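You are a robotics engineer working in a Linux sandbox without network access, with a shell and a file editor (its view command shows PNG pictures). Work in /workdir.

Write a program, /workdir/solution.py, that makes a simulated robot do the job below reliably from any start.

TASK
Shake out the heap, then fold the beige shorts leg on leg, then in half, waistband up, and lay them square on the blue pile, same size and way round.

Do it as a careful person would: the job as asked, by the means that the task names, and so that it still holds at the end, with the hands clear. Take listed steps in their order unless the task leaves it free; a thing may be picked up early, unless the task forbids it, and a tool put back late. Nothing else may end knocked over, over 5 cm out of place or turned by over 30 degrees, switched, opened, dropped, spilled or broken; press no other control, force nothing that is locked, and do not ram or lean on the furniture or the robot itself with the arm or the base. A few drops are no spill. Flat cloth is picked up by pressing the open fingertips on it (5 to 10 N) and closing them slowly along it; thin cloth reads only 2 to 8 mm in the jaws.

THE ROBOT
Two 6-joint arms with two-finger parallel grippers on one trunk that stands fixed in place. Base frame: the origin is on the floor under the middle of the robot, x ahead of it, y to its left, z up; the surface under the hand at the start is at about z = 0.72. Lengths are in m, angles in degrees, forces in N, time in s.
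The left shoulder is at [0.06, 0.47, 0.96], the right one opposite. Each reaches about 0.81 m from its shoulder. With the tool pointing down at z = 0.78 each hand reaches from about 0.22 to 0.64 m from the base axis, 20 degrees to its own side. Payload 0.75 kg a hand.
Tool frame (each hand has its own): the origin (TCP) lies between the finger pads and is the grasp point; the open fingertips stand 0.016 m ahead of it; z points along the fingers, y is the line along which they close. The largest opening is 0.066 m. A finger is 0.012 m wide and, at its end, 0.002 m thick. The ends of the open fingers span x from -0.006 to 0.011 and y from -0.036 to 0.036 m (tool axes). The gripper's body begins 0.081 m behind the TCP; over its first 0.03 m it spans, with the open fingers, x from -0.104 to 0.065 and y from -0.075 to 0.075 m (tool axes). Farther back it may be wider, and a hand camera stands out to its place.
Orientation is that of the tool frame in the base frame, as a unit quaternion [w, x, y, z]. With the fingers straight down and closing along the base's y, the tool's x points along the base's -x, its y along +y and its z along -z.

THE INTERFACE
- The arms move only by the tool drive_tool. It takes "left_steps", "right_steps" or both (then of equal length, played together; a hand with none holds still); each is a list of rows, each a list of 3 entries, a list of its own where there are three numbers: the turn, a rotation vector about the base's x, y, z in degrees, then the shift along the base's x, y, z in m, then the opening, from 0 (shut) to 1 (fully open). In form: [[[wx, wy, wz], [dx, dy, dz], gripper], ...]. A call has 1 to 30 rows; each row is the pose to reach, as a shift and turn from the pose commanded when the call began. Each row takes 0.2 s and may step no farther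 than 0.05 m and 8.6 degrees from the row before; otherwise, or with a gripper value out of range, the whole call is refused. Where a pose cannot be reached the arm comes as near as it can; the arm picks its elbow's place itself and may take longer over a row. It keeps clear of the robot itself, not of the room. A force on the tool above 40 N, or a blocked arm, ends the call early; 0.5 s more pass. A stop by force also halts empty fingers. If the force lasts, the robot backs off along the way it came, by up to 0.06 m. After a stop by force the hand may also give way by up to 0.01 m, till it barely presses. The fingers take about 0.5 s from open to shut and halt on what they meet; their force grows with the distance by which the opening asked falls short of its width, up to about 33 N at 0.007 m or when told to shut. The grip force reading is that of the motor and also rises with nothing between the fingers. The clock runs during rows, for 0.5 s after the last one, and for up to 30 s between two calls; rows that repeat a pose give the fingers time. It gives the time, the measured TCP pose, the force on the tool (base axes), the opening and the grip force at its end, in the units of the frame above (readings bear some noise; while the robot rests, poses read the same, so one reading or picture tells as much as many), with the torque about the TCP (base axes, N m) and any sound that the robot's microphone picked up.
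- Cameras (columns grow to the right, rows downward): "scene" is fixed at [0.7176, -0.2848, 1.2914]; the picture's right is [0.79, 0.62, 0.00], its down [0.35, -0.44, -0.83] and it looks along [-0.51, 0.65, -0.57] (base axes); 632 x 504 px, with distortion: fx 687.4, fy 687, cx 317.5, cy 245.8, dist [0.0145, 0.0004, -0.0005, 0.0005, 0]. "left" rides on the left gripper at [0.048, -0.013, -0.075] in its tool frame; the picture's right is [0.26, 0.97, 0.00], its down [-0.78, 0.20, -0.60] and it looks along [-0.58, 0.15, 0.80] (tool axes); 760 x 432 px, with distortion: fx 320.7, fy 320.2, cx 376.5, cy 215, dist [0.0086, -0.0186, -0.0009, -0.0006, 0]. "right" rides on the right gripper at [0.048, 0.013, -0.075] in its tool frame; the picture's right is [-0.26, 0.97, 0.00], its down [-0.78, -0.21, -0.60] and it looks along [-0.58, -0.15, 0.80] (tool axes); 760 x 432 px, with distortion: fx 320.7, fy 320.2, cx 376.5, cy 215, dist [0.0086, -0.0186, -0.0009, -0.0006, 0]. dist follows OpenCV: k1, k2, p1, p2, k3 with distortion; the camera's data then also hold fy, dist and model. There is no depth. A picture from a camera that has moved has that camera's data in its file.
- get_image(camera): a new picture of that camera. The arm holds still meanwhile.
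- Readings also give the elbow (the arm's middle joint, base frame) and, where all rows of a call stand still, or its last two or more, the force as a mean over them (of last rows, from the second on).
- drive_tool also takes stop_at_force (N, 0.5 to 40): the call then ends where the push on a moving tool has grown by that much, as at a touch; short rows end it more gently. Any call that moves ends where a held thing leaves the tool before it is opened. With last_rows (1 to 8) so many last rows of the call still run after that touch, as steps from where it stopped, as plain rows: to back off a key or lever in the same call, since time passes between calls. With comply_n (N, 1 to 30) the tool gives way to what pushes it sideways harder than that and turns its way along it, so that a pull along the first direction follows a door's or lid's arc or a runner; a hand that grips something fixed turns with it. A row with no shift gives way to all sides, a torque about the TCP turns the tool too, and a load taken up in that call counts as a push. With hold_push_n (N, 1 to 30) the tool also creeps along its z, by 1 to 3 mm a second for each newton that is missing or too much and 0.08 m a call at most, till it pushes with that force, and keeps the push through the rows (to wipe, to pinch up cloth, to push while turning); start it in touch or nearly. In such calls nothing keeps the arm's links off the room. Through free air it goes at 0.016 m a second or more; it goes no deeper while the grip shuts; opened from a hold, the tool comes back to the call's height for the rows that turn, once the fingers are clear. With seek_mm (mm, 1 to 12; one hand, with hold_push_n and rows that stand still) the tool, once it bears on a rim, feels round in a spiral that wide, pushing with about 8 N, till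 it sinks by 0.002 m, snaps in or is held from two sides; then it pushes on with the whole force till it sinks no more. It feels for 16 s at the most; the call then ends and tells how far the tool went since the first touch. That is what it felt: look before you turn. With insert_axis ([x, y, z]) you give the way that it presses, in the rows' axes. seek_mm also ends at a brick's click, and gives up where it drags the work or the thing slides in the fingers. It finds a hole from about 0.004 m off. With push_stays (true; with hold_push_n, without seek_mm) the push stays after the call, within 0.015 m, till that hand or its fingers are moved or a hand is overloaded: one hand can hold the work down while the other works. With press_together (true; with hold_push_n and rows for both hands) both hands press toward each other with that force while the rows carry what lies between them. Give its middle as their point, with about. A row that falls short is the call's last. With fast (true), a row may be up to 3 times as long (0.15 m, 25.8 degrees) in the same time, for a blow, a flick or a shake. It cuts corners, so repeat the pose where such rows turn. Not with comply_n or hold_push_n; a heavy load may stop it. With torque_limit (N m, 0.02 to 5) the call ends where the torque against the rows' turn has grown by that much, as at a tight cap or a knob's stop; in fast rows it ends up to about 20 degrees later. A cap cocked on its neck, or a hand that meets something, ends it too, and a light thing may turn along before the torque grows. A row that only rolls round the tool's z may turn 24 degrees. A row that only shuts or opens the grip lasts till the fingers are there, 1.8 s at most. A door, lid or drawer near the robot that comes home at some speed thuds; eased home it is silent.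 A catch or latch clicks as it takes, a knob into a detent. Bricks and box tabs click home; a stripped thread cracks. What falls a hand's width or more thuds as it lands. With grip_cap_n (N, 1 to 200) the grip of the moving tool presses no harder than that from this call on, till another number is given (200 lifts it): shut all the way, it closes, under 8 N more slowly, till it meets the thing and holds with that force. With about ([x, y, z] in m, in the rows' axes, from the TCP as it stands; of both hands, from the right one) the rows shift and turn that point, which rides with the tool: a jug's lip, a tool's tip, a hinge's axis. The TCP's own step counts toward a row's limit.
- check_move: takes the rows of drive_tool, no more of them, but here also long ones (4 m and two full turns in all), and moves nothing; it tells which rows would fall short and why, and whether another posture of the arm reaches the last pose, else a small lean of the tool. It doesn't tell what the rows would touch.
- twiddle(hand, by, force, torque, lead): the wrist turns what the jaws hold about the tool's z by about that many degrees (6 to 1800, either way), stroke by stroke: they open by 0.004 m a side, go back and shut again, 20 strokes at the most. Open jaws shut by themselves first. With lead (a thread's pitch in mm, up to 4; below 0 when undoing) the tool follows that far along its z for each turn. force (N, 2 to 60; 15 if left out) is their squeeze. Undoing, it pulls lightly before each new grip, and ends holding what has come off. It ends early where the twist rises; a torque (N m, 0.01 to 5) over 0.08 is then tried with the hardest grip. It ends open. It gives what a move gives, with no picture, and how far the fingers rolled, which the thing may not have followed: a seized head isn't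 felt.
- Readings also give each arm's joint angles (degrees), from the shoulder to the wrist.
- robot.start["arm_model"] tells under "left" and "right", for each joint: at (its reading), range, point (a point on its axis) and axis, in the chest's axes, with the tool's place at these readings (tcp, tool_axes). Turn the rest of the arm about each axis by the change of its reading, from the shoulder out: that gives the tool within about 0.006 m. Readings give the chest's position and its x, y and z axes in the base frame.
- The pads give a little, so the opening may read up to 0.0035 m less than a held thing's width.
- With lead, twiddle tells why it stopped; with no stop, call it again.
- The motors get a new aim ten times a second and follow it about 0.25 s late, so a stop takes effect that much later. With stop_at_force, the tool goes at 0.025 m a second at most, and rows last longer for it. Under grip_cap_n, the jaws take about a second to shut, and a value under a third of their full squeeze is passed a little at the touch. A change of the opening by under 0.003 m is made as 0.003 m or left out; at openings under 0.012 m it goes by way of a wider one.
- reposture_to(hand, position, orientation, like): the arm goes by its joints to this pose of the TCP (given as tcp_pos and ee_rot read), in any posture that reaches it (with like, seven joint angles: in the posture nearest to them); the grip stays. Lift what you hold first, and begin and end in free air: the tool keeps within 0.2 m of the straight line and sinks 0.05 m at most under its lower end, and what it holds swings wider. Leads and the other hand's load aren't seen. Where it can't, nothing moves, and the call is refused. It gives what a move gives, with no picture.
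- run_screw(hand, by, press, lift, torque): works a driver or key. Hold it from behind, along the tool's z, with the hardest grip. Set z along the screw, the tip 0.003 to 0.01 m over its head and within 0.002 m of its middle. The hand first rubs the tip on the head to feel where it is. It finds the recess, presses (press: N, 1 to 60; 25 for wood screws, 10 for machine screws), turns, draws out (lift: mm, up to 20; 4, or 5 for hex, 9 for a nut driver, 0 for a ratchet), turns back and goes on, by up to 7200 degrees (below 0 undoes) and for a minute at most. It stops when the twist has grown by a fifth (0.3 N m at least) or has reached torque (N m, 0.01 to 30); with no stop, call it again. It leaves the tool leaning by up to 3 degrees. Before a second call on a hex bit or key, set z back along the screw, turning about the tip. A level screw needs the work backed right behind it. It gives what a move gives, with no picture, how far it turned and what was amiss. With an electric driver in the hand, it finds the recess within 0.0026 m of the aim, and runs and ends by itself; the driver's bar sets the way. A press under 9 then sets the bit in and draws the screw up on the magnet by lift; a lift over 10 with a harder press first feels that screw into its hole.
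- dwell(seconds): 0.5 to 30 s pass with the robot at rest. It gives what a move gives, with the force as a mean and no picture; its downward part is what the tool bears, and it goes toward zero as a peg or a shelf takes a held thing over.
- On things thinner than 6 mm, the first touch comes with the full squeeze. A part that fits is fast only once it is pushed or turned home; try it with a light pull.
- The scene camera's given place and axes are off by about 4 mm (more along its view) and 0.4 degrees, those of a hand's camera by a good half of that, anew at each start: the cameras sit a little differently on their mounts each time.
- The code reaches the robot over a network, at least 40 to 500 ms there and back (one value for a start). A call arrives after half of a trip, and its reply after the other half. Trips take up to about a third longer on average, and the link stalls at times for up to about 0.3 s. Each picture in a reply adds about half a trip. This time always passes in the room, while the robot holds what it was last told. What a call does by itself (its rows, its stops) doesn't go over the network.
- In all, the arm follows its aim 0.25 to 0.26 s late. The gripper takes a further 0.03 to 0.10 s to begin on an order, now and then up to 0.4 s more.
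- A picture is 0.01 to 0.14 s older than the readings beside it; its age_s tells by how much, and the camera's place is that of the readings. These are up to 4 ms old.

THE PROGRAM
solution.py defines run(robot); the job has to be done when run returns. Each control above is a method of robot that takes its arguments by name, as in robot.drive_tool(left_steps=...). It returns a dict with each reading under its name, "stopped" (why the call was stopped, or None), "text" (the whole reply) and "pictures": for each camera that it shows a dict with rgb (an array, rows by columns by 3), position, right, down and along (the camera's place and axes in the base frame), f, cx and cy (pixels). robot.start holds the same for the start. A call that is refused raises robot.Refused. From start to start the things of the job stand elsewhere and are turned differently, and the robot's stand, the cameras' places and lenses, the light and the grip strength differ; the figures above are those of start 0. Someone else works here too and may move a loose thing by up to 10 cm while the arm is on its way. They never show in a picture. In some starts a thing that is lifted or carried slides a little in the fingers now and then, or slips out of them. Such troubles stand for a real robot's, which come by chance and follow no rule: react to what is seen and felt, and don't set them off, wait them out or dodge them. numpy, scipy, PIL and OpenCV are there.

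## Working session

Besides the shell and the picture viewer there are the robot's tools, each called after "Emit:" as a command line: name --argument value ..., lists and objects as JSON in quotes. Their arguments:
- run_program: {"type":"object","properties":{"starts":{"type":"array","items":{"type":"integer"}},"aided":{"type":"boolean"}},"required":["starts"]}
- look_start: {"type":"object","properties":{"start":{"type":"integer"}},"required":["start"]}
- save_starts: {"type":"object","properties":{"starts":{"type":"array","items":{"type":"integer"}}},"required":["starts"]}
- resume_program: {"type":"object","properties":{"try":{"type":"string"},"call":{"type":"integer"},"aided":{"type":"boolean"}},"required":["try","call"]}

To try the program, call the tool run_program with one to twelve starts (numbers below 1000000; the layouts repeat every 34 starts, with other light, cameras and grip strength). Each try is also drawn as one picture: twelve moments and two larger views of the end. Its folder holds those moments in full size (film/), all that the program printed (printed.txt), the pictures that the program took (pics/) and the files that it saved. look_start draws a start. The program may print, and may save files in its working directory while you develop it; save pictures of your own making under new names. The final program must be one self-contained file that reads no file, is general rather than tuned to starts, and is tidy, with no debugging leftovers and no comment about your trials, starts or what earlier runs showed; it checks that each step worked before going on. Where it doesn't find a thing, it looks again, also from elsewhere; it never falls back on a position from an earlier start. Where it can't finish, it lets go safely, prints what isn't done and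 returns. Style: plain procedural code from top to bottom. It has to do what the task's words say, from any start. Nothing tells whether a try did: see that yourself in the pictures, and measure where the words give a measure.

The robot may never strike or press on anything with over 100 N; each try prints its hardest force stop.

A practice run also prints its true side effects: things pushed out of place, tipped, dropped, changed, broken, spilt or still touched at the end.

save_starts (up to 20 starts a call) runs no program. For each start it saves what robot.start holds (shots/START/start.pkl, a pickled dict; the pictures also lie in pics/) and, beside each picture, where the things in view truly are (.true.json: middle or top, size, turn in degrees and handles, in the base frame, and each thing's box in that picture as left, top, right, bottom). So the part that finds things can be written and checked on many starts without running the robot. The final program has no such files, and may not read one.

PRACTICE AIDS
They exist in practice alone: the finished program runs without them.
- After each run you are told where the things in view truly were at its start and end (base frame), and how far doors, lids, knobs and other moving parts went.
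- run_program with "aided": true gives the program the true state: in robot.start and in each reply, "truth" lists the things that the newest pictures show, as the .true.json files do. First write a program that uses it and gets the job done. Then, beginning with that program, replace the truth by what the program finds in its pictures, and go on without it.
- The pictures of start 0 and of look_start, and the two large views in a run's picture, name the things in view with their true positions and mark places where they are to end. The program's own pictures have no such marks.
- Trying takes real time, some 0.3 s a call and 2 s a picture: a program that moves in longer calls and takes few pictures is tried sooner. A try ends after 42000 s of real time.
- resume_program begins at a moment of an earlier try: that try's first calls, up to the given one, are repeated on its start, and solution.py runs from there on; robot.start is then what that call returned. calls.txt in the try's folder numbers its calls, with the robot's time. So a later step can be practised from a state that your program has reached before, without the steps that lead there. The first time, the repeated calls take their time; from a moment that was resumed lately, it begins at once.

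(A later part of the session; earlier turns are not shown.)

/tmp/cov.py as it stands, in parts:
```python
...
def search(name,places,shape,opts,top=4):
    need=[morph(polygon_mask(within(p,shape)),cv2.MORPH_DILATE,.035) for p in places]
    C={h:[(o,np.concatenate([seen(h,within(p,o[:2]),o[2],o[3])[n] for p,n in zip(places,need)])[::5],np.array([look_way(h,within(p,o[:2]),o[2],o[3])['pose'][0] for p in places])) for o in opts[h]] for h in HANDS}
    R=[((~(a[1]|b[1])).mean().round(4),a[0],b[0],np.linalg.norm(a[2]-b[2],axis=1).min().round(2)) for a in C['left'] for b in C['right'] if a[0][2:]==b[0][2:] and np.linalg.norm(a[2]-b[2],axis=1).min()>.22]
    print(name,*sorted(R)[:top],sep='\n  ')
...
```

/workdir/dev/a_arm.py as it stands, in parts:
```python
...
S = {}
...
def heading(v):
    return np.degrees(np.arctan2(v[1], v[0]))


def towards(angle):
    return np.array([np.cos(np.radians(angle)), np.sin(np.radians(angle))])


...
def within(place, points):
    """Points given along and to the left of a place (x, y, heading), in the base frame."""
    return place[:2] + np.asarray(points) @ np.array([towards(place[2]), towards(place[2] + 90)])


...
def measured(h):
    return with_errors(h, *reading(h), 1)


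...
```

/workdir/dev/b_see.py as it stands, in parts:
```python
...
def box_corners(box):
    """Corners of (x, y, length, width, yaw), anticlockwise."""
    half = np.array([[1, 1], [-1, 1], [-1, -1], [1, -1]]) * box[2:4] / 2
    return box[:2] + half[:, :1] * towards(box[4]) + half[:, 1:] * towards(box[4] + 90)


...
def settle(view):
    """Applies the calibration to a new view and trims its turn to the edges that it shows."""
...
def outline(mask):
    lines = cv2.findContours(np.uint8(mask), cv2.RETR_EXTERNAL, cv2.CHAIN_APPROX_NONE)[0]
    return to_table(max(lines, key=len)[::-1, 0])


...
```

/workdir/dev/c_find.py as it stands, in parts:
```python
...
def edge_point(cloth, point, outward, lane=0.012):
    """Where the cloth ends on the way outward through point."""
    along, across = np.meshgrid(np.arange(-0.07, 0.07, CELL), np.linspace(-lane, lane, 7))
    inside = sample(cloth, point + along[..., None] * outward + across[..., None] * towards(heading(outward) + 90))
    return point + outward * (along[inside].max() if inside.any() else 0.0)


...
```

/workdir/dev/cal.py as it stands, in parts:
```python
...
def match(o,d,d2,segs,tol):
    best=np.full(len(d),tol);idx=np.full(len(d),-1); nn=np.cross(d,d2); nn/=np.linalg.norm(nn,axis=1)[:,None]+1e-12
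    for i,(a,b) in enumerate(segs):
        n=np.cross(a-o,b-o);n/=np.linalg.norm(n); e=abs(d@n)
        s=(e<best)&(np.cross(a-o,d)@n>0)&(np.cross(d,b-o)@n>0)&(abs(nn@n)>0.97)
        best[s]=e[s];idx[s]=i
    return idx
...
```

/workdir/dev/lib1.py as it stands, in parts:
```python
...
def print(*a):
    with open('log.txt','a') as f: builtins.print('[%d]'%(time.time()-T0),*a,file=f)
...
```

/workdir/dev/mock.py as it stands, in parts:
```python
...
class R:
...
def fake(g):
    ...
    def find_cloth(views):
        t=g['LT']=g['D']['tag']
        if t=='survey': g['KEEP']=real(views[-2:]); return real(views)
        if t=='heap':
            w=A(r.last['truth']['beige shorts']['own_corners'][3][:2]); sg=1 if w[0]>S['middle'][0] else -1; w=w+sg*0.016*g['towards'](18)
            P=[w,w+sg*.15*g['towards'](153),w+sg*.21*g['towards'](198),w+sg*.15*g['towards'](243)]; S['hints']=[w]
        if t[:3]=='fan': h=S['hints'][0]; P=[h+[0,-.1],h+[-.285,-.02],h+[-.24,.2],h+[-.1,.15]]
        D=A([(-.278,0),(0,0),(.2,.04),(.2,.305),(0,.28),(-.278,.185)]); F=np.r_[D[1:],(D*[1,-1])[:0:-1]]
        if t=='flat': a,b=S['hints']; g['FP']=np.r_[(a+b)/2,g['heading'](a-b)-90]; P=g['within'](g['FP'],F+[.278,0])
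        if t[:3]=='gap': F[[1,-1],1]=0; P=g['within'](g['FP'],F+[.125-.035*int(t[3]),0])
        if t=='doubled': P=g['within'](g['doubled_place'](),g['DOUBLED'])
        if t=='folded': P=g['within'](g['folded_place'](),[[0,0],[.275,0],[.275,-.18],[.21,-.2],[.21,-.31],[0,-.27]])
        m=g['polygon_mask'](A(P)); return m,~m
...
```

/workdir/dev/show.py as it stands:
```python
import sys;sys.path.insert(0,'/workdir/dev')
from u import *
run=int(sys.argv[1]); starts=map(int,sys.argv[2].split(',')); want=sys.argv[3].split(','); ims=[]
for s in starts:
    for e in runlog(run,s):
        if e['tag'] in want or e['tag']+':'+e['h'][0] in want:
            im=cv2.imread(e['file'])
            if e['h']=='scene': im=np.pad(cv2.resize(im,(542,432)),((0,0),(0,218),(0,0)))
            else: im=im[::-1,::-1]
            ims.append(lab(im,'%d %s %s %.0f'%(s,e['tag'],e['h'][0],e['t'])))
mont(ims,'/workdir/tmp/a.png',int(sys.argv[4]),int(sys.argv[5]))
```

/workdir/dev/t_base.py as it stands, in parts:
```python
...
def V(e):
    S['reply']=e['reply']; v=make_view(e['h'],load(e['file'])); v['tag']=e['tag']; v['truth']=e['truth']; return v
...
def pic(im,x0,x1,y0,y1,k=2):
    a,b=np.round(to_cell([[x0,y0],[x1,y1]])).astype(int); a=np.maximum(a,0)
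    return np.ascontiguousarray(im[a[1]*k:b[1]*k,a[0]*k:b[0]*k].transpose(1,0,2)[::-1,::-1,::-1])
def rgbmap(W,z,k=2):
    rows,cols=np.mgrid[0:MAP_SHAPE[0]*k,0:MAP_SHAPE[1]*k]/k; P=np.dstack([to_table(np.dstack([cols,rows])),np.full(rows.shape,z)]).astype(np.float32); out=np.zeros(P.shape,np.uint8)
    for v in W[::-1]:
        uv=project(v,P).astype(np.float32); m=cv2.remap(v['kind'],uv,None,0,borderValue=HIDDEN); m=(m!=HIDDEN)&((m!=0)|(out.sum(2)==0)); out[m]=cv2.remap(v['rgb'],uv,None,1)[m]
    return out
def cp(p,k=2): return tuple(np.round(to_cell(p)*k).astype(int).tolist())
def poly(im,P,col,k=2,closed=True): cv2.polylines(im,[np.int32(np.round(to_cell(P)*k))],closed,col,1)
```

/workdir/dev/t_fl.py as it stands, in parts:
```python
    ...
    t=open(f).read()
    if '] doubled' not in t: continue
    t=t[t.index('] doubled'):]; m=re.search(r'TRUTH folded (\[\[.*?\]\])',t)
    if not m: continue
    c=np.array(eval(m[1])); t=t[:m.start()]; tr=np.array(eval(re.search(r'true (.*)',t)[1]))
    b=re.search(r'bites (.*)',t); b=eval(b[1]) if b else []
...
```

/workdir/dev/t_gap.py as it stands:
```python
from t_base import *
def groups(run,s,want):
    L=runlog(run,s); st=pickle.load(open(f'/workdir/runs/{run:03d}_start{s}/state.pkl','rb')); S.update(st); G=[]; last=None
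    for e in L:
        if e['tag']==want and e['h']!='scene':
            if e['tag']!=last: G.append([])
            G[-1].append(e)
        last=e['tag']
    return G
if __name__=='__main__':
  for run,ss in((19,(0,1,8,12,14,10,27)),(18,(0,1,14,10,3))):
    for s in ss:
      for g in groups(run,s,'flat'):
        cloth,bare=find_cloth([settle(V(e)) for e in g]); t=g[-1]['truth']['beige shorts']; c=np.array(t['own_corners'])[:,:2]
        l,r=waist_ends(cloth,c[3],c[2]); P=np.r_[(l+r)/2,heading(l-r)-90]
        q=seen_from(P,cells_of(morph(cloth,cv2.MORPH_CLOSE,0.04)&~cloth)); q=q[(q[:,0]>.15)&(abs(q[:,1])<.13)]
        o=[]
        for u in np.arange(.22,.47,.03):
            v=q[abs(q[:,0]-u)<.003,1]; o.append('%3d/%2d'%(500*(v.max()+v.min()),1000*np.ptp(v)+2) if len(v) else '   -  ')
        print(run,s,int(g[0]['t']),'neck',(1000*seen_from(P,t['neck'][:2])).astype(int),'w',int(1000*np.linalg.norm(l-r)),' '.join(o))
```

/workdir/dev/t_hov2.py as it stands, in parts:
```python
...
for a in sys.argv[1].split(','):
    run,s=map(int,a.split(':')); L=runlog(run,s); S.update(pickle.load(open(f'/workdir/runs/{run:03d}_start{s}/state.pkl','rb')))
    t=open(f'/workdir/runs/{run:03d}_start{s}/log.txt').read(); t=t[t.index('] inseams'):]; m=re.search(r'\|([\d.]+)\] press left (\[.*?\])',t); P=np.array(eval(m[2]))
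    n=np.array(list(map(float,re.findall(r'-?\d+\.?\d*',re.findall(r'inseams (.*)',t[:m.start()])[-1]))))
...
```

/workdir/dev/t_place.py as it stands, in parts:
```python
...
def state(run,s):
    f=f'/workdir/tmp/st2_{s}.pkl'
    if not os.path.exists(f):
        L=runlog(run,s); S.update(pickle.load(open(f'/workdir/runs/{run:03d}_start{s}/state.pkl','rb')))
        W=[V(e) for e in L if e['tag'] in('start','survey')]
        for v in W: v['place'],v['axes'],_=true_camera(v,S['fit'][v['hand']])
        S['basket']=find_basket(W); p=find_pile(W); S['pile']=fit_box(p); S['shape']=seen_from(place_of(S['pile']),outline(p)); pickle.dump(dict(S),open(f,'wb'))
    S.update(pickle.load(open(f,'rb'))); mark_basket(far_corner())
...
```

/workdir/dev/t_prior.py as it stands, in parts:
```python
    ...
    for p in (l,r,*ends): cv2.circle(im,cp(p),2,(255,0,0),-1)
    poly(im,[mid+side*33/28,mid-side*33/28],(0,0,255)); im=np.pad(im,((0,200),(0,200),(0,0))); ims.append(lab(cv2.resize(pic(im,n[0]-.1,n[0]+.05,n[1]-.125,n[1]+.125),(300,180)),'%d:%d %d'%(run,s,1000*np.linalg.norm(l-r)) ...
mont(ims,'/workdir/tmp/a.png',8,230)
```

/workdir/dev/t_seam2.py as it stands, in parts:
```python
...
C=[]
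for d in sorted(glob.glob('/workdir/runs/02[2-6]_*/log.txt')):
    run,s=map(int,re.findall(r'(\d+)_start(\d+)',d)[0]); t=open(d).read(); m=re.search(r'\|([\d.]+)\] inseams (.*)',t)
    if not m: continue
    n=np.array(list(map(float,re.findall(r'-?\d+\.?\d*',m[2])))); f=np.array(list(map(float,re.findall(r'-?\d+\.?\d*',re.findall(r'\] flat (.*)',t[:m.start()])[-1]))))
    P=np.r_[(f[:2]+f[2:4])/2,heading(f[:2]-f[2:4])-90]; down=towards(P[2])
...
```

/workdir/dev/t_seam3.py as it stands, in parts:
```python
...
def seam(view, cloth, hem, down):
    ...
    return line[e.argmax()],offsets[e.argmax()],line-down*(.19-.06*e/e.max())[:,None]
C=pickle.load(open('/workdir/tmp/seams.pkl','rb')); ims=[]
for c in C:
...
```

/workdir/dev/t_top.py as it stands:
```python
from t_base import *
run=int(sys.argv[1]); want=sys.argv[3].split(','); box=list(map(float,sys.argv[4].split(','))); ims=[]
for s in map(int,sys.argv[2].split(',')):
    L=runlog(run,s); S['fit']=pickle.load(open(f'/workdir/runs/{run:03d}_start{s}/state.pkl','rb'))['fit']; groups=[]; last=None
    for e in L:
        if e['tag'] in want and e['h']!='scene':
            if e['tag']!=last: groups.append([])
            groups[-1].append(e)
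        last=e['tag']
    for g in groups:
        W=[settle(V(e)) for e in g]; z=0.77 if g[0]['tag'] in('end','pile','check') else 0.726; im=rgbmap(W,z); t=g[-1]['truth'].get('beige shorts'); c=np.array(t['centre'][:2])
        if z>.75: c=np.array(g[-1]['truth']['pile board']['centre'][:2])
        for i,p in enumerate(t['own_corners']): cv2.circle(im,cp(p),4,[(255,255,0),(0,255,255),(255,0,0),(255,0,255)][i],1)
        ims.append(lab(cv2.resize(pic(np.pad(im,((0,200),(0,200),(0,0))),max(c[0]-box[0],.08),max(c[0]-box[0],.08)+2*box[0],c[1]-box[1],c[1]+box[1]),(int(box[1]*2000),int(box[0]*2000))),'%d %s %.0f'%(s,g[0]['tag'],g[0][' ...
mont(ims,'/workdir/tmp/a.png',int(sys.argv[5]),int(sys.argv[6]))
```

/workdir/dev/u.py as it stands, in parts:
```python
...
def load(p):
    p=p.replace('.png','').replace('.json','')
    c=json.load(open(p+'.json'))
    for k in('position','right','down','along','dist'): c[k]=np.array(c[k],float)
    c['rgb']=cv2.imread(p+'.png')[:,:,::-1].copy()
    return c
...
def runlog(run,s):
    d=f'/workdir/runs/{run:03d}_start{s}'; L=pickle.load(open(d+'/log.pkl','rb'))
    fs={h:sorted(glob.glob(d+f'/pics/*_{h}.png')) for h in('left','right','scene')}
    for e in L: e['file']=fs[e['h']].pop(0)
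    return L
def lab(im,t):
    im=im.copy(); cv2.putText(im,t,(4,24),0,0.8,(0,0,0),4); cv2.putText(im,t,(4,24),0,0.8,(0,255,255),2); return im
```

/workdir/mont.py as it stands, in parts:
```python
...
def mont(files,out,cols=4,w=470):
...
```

View /workdir/tmp/a.png

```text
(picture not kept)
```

```bash
cd /workdir/dev; cat > t_sym.py <<'E'
from t_base import *
import re
exec(open('t_seam3.py').read().split('C=pickle')[0])
ims=[];X=[]
for d in sorted(glob.glob('/workdir/runs/02[2-6]_*/log.txt')):
    run,s=map(int,re.findall(r'(\d+)_start(\d+)',d)[0]); t=T=open(d).read()
    if '] inseams' not in t or '] doubled' not in t: continue
    L=runlog(run,s); S.update(pickle.load(open(f'/workdir/runs/{run:03d}_start{s}/state.pkl','rb')))
    k=t.index('] inseams'); f=np.array(list(map(float,re.findall(r'-?\d+\.?\d*',re.findall(r'\] flat (.*)',t[:k])[-1])))); down=towards(heading(f[:2]-f[2:4])-90); across=towards(heading(down)+90)
    t=t[k:]; m=re.search(r'\|([\d.]+)\] press left (\[.*?\])',t); P=np.array(eval(m[2])); w=re.search(r'lift left.* w ([\d.]+)',t)[1]
    n=np.array(list(map(float,re.findall(r'-?\d+\.?\d*',re.findall(r'inseams (.*)',t[:m.start()])[-1]))))
    tr=np.array(eval(re.search(r'true (.*)',t)[1]))
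    L=[e for e in L if e['t']<float(m[1])]; g=[e for e in L if e['tag'].startswith('gap')][-1]; e=L[-1]
    V(e); p,tool=measured('left'); v=settle(V(g)); tip=(P+tool.apply([0,0,.016]))[:2]; cloth,bare=find_cloth([v])
    E=[edge_point(cloth,tip-.05*down+sg*.27*across,sg*across,.02) for sg in(1,-1)]
    c=np.array(g['truth']['beige shorts']['own_corners'])[:2,:2]; dd=np.linalg.norm(c-tip,axis=1)
    sm=seam(v,cloth,n[:2],down)[0]
    row=[(np.mean(E,0)-tip)@across*2000,(dd[0]-dd[1])*1000,(tr[0,1]-tr[1,1])*1000,(sm-tip)@across*1000,(E[0]-E[1])@across*1000,(tr[2,1]-tr[3,1])*1000,(tr[2,0]-tr[3,0])*1000,(tr[0,0]-tr[1,0])*1000]
    print(run,s,w,np.int32(row)); X.append(row)
    im=rgbmap([v],.726)
    for q in E+[tip]: cv2.circle(im,cp(q),4,(255,0,0),-1)
    im=np.pad(im,((0,400),(0,400),(0,0))); ims.append(lab(pic(im,n[0]-.25,n[0]+.05,n[1]-.35,n[1]+.35),'%d:%d %d'%(run,s,row[2])))
mont(ims,'/workdir/tmp/a.png',6,320); print(np.corrcoef(np.array(X).T)[2])
E
python3 t_sym.py
```

```text
22 0 3.8 [  0  18  26   9 540 -26 -21  26]
22 1 4.1 [  0  12 -17   1 540 -46 -18  30]
22 10 4.3 [-33   5  -7   5 506  -9   0   9]
22 12 4.6 [ -7  26  57   8 532  42  28  -5]
22 14 3.8 [-65  -2   7  10 474 -28 -13  31]
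22 21 3.8 [ -34   31   13    4  506 -169   12   52]
22 27 4.0 [ -3  46  -3  10 536 -32  -7  32]
22 3 4.2 [-39 -11   0   6 500 -10  -5  -4]
22 6 3.9 [-41  59  -4   0 498 -77 -28  54]
22 8 3.8 [-44 -60 -28   8 496   5 -10  -6]
23 36 6.7 [  0  31  50  -5 539   1  -6  27]
23 39 3.8 [  0 -50 -54 -26 540  17 -15 119]
23 40 4.5 [-11  51  -8   1 528  -9 -12  15]
23 43 4.4 [  0   1 -23   2 540  -3 -31  12]
23 45 3.6 [  4 139  18   6 544 -21  -6  38]
23 47 3.5 [-64  88   6  13 476 -43 -34  30]
23 51 4.5 [  0 -12   8  -1 540 -47   4  -6]
23 54 4.8 [   0 -193 -225    2  540  -51  -25   34]
23 63 4.0 [ -70  -72    7    4  470 -200   11   69]
23 67 4.1 [-53 -65 -33   0 486 -28 -34  27]
25 104 4.5 [  37 -167 -282  -21  502  -27  -83  120]
25 108 4.0 [-16 100 -88   0 524 -13   3 -42]
25 115 4.7 [  3  17  51   1 492 -34  -9  10]
25 119 7.7 [  0   6 -21   2 540 -44 -40  17]
25 123 5.7 [-50 -23 -59   0 490  27 -71  21]
25 131 4.8 [-21  87   3   7 518   3  -3 -10]
25 34 4.1 [ -8  -8   0   3 480  -7  -5 -10]
25 35 4.8 [-15 124 -12   3 524  -3   5  -7]
25 38 8.0 [ 34  27 -88  10 478  -2 -40 129]
25 50 4.4 [-25  16   7   3 514  -6  -1   6]
26 138 2.2 [  0   1  22 -25 540 -11 -63 158]
26 141 2.2 [  0  -2 -24 -29 540  -8 -59 146]
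26 142 9.0 [ -7 141 -16   3 532 -35 -36   9]
26 153 3.5 [-59 -22 -36   0 480   2 -14  11]
26 165 6.5 [-62 -78   1   2 478 -22 -19  17]
26 46 8.1 [  0  19  84   5 540  -6   7 -10]
26 55 4.7 [-23  -5  53  12 516 -16  -1 -10]
26 71 2.4 [-42   4 -20 -24 498   2 -67 147]
26 72 5.3 [ -9  45  29   9 530  -2  12 -16]
26 88 5.1 [-35  16  15   0 504   6  -8  -3]
26 90 5.1 [-48  23  11  16 492 -11   5 -16]
[-0.27  0.56  1.    0.31  0.07  0.01  0.53 -0.33]
```

View /workdir/tmp/a.png

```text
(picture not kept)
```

```bash
cd /workdir; for s in 46 71 141 72 90; do grep -E "\] (flat|pull|centre)" runs/026_start$s/log.txt | sed -n 3,5p | cut -c1-110 | tr '\n' ' '; echo; done; cd dev; cat > t_mis.py <<'E'
from t_base import *
from t_gap import groups
import re
ims=[]
for a in sys.argv[1].split(','):
    run,s=map(int,a.split(':')); t=open(f'/workdir/runs/{run:03d}_start{s}/log.txt').read()
    m=re.search(r'\] folded (\[.*?\]) grip (\[.*?\])',t)
    W=[settle(V(e)) for e in groups(run,s,'folded')[0][:1]]; cloth,bare=find_cloth(W); place=np.array(eval(m[1])); hand=within(place,eval(m[2]))
    im=rgbmap(W,.726); poly(im,outline(cloth),(255,0,0)); poly(im,within(place,S['shape']),(0,0,255)); poly(im,box_corners(np.r_[hand,.2,.2,place[2]]),(0,0,0))
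    im=np.pad(im,((0,400),(0,400),(0,0))); ims.append(lab(pic(im,place[0]-.25,place[0]+.25,place[1]-.28,place[1]+.28),a))
mont(ims,'/workdir/tmp/a.png',4,480)
E
python3 t_mis.py 26:165,26:72,26:55,26:90
```

```text
[2541|139.5] flat [0.262, 0.223] [0.297, -0.152] 0.377 0.967 [2541|139.5] centre [0.288, 0.036] 0.466 [2773|152.8] pull right [0.196, 0.024, 0.847] err [5, -3, -17] r [1.5, 0.4, 0.7] Fz -5.0 w 5.9 g 13.8 
[2430|143.3] flat [0.259, 0.197] [0.303, -0.179] 0.379 0.966 [2430|143.3] centre [0.293, 0.01] 0.458 [2720|160.4] pull right [0.195, -0.003, 0.851] err [5, -2, -13] r [1.4, 0.1, 0.2] Fz -3.0 w 7.1 g 18.7 
[2192|125.1] flat [0.274, 0.208] [0.296, -0.161] 0.37 0.948 [2192|125.1] centre [0.297, 0.024] 0.464 [2434|138.3] pull right [0.197, 0.015, 0.849] err [6, -3, -15] r [1.8, 0.4, 0.6] Fz -3.8 w 5.6 g 13.7 
[2004|116.4] flat [0.263, 0.21] [0.316, -0.165] 0.379 0.977 [2004|116.4] centre [0.294, 0.023] 0.482 [2213|130.3] pull right [0.192, 0.006, 0.847] err [1, -3, -17] r [1.3, 0.4, 0.6] Fz -4.4 w 7.2 g 14.3 
[2230|136.6] flat [0.271, 0.177] [0.318, -0.208] 0.388 0.982 [2230|136.6] centre [0.297, -0.015] 0.476 [2445|151.9] pull right [0.195, -0.03, 0.852] err [4, -2, -12] r [1.2, 0.5, 0.5] Fz -4.6 w 6.9 g 18.3 
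```

View /workdir/tmp/a.png

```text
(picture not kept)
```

```bash
cd /workdir; for s in 138 71 141 55 165 142 72 46 109; do echo "== $s"; python3 - $s <<'E'
import re,sys
t=open('/workdir/runs/026_start%s/log.txt'%sys.argv[1]).read()
k=[m.start() for m in re.finditer(r'\] (misfit|folded)',t)]; t=t[k[-1]:] if k else '\n'+t; o=[]; first=False
for l in t.split('\n')[1:]:
    m=re.match(r'\[\d+\|([\d.]+)\] +(\w+) ?(.*)',l)
    if not m: continue
    T,k,r=float(m[1]),m[2],m[3]
    if k=='TRUTH': o.append('%d:%s'%(T,r.split()[0])); first=True
    elif k=='corner' and first: o.append('['+r.split('runs')[0].replace(' ','')+']'); first=False
    elif k=='lift': o.append(r[0]+re.search(r' w ([\d.]+)',r)[1][:3])
    elif k in('VISION','no','STOPPED','fling'): o.append(k)
    elif k=='flat': o.append(' '.join(r.split()[-2:]))
print(' '.join(o))
E
done; cd dev; python3 t_top.py 26 138,71,141,55,165,142,72,46,109 heap 0.28,0.3 8 240
```

```text
== 138
186:heap [*[0.53,-0.314]79round4.0] r2.9 218:heap [[0.441,-0.031]104round3.2] VISION l4.6 236:heap [[0.421,-0.021]107round3.2] VISION l5.3 261:fan3 [[0.785,0.039]93round1.1] 264:fan16 [[0.313,0.217]62round6.9] 268:fan26 [[0.31,0.214]68round5.3] 287:fan3 [[0.764,0.027]117round4.5] 291:fan16 [[0.244,0.256]65round7.7] 294:fan26 [[0.218,0.237]68round6.7]
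== 71
207:heap [*[0.506,-0.285]94round1.4] r4.4 241:heap [*[0.353,-0.005]74round3.6] l4.1 271:fan3 [[0.461,0.186]94round3.2] r5.1 292:spread fling
== 141
179:heap [[0.682,-0.207]75round4.5] VISION r5.6 210:heap [[0.294,0.034]111round4.2] VISION l5.9 232:heap [[0.257,0.038]67round4.9] VISION STOPPED STOPPED l4.3 257:fan3 [[0.455,0.151]115round5.0] VISION STOPPED r6.1 276:spread fling 0.414 0.718 292:flat STOPPED STOPPED l4.9 r0.0
== 55
218:folded 227:heap [*[0.525,0.093]83round2.3] l3.9 255:fan3 [[0.359,0.312]57round10.4] 258:fan16 [[0.307,0.276]74round5.5] 261:fan26 281:fan3 [[0.256,0.232]86round1.0] 284:fan16 [[0.244,0.218]67round7.1] 287:fan26
== 165
255:folded 264:heap [*[0.554,0.131]121round5.4] l5.0 284:heap [*[0.55,0.106]88round1.6] l4.5
== 142
209:heap [[0.604,-0.176]83round1.8] VISION r4.2 240:heap [[0.309,0.056]124round4.3] VISION STOPPED l5.3 262:heap [[0.287,0.058]117round3.0] VISION l5.5 289:fan3 [[0.322,0.199]98round3.3] 292:fan16 [[0.323,0.198]100round3.6] 296:fan26 [[0.319,0.187]102round3.8]
== 72
206:folded 219:heap [*[0.596,0.065]103round3.3] STOPPED l3.4 248:fan3 [[0.292,0.207]123round7.5] 251:fan16 [[0.481,0.277]122round7.1] 254:fan26 [[0.569,0.141]108round3.7] 274:fan3 277:fan16 280:fan26 299:fan3 302:fan16
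== 46
254:folded 262:heap [*[0.599,-0.032]83round4.0] l0.0 280:heap [*[0.59,-0.042]87round1.9] l0.0 299:heap [*[0.59,-0.054]82round3.7] STOPPED l0.0
== 109
32:heap [*[0.562,0.217]90round2.8] l5.2 53:heap [[0.512,0.291]97round4.0] VISION l5.2 75:heap [[0.527,0.316]63round7.0] VISION l4.3 103:fan3 [[0.46,0.354]105round3.4] 106:fan16 [[0.457,0.358]99round4.0] 110:fan26 [[0.445,0.368]99round4.9] 129:fan3 [*[0.389,-0.034]106round2.9] r3.2 147:spread fling 0.338 0.835 162:flat l2.0 r3.8 180:spread fling 0.392 0.894 189:flat l2.0 r2.0 207:spread fling 0.415 0.851 216:flat r2.0 246:heap [*[0.354,0.094]108round3.2] l6.1 274:heap [*[0.327,0.096]61round5.3] l3.8 299:fan3 [[0.229,0.44]87round5.6] 303:fan16 [[0.224,0.433]98round4.6] VISION
```

View /workdir/tmp/a.png

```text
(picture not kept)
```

```bash
cd /workdir/dev; python3 - <<'E'
import pickle,glob,re
import numpy as np
for f in sorted(glob.glob('/workdir/runs/02[356]_start*/log.pkl')):
    L=pickle.load(open(f,'rb')); o=[]
    for tag in('flat','doubled','folded'):
        E=[e for e in L if e['tag']==tag]
        if E:
            t=E[min(len(E)-1,1 if tag!='folded' else 0)]['truth']['beige shorts']; c=np.array(t['own_corners']); o.append('%s z %s top %d d %d'%(tag,np.int32((c[:,2]-.72)*1000),(t['top_z']-.72)*1000,1000*np.linalg.norm((c[2]-c[3])[:2])) + (' @%s'%c[3,:2] if tag!='flat' else ''))
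    t=open(f.replace('.pkl','.txt')).read()
    print(f.split('/')[-2][1:].replace('_start',':'),re.search(r'lift left.* w ([\d.]+)',t)[1][:3],' | '.join(o[1:]))
E
python3 show.py 26 88,153,90 final 3 630 2>&1 | tail -1
```

```text
23:36 3.0 doubled z [13  2  4 44] top 44 d 5 @[ 0.321 -0.214]
23:39 0.0 doubled z [ 8  2 32 12] top 57 d 23 @[ 0.422 -0.269] | folded z [ 1  2 11 37] top 55 d 55 @[0.594 0.023]
23:40 2.9 doubled z [16 14 27  9] top 58 d 15 @[0.517 0.094]
23:41 5.1 
23:43 3.1 doubled z [ 5 11 21 25] top 43 d 31 @[ 0.458 -0.207] | folded z [ 1  2 25 32] top 45 d 35 @[0.619 0.023]
23:45 4.8 doubled z [12  1 11 20] top 43 d 23 @[ 0.491 -0.15 ] | folded z [11 19  3 15] top 45 d 88 @[0.582 0.033]
23:47 2.7 doubled z [ 5  1  2 28] top 87 d 56 @[ 0.473 -0.132] | folded z [ 4  8  1 19] top 40 d 68 @[0.53  0.024]
23:51 3.0 doubled z [17  2  1 17] top 31 d 47 @[ 0.393 -0.275] | folded z [ 2  5  2 18] top 48 d 39 @[ 0.579 -0.073]
23:54 4.7 doubled z [26  7  6 10] top 43 d 56 @[ 0.485 -0.087]
23:56 3.1 
23:63 5.0 doubled z [ 4  2  3 60] top 63 d 201 @[ 0.388 -0.045]
23:67 3.1 doubled z [ 9  3 10 27] top 90 d 45 @[ 0.499 -0.112] | folded z [ 1 10  9 24] top 46 d 62 @[0.549 0.074]
25:104 3.5 doubled z [ 2 -4 16 36] top 36 d 88 @[ 0.481 -0.237]
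25:107 6.2 
25:108 2.9 doubled z [33 14  1  6] top 43 d 13 @[ 0.387 -0.168]
25:115 3.5 doubled z [12  1  3 18] top 37 d 35 @[ 0.488 -0.193] | folded z [ 2  7 13 28] top 58 d 30 @[0.539 0.088]
25:119 2.7 doubled z [ 7  7 27 27] top 38 d 59 @[ 0.472 -0.203] | folded z [ 1  7 18 28] top 45 d 74 @[ 0.571 -0.035]
25:123 4.8 doubled z [ 6  1 16 49] top 57 d 76 @[ 0.448 -0.136] | folded z [ 2 10 14 45] top 55 d 75 @[0.552 0.188]
25:131 5.1 doubled z [17  7 11 30] top 35 d 4 @[ 0.466 -0.192] | folded z [ 2 12 13 33] top 59 d 11 @[0.556 0.114]
25:34 3.0 doubled z [23  4  5 13] top 50 d 9 @[ 0.452 -0.164] | folded z [ 1  4  1 21] top 41 d 41 @[0.538 0.053]
25:35 2.7 doubled z [18  4  7 26] top 39 d 6 @[ 0.459 -0.181] | folded z [ 1 13 11 24] top 52 d 15 @[0.555 0.041]
25:37 0.0 
25:38 3.0 doubled z [10  2 12 27] top 42 d 39 @[ 0.464 -0.213] | folded z [ 1  6 14 27] top 50 d 51 @[0.573 0.037]
25:50 2.8 doubled z [11  1  9 31] top 37 d 6 @[ 0.477 -0.199] | folded z [ 2  3 11 34] top 42 d 10 @[0.557 0.074]
26:109 5.2 
26:138 3.1 doubled z [ 8  1  9 31] top 42 d 64 @[ 0.493 -0.256]
26:141 3.2 doubled z [ 6  1 11 32] top 37 d 61 @[ 0.508 -0.25 ]
26:142 2.7 doubled z [11  2  3  9] top 48 d 49 @[ 0.388 -0.162]
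26:153 2.9 doubled z [ 5  5 14 31] top 31 d 14 @[ 0.503 -0.221] | folded z [ 1  2 17 35] top 37 d 30 @[0.594 0.012]
26:165 3.0 doubled z [14  1 10 19] top 34 d 29 @[ 0.425 -0.188] | folded z [ 1 15  9 26] top 57 d 21 @[0.569 0.136]
26:46 6.7 doubled z [ 9  2 10 29] top 48 d 9 @[ 0.452 -0.227] | folded z [ 2  1 16 27] top 53 d 216 @[ 0.592 -0.013]
26:55 3.1 doubled z [13  2  4 25] top 32 d 16 @[ 0.412 -0.205] | folded z [13  5  4 24] top 67 d 15 @[0.526 0.095]
26:71 3.1 doubled z [ 5  1  2 29] top 44 d 68 @[ 0.486 -0.208]
26:72 3.0 doubled z [10  2  7 29] top 30 d 12 @[ 0.472 -0.224] | folded z [ 5  1  9 24] top 58 d 29 @[0.597 0.075]
26:88 3.1 doubled z [ 8  2  9 27] top 29 d 9 @[ 0.447 -0.196] | folded z [ 1  3  8 30] top 36 d 14 @[0.568 0.12 ]
26:90 3.0 doubled z [17  3  4 23] top 33 d 11 @[ 0.474 -0.24 ] | folded z [ 2 10  3 28] top 43 d 19 @[0.623 0.035]
```

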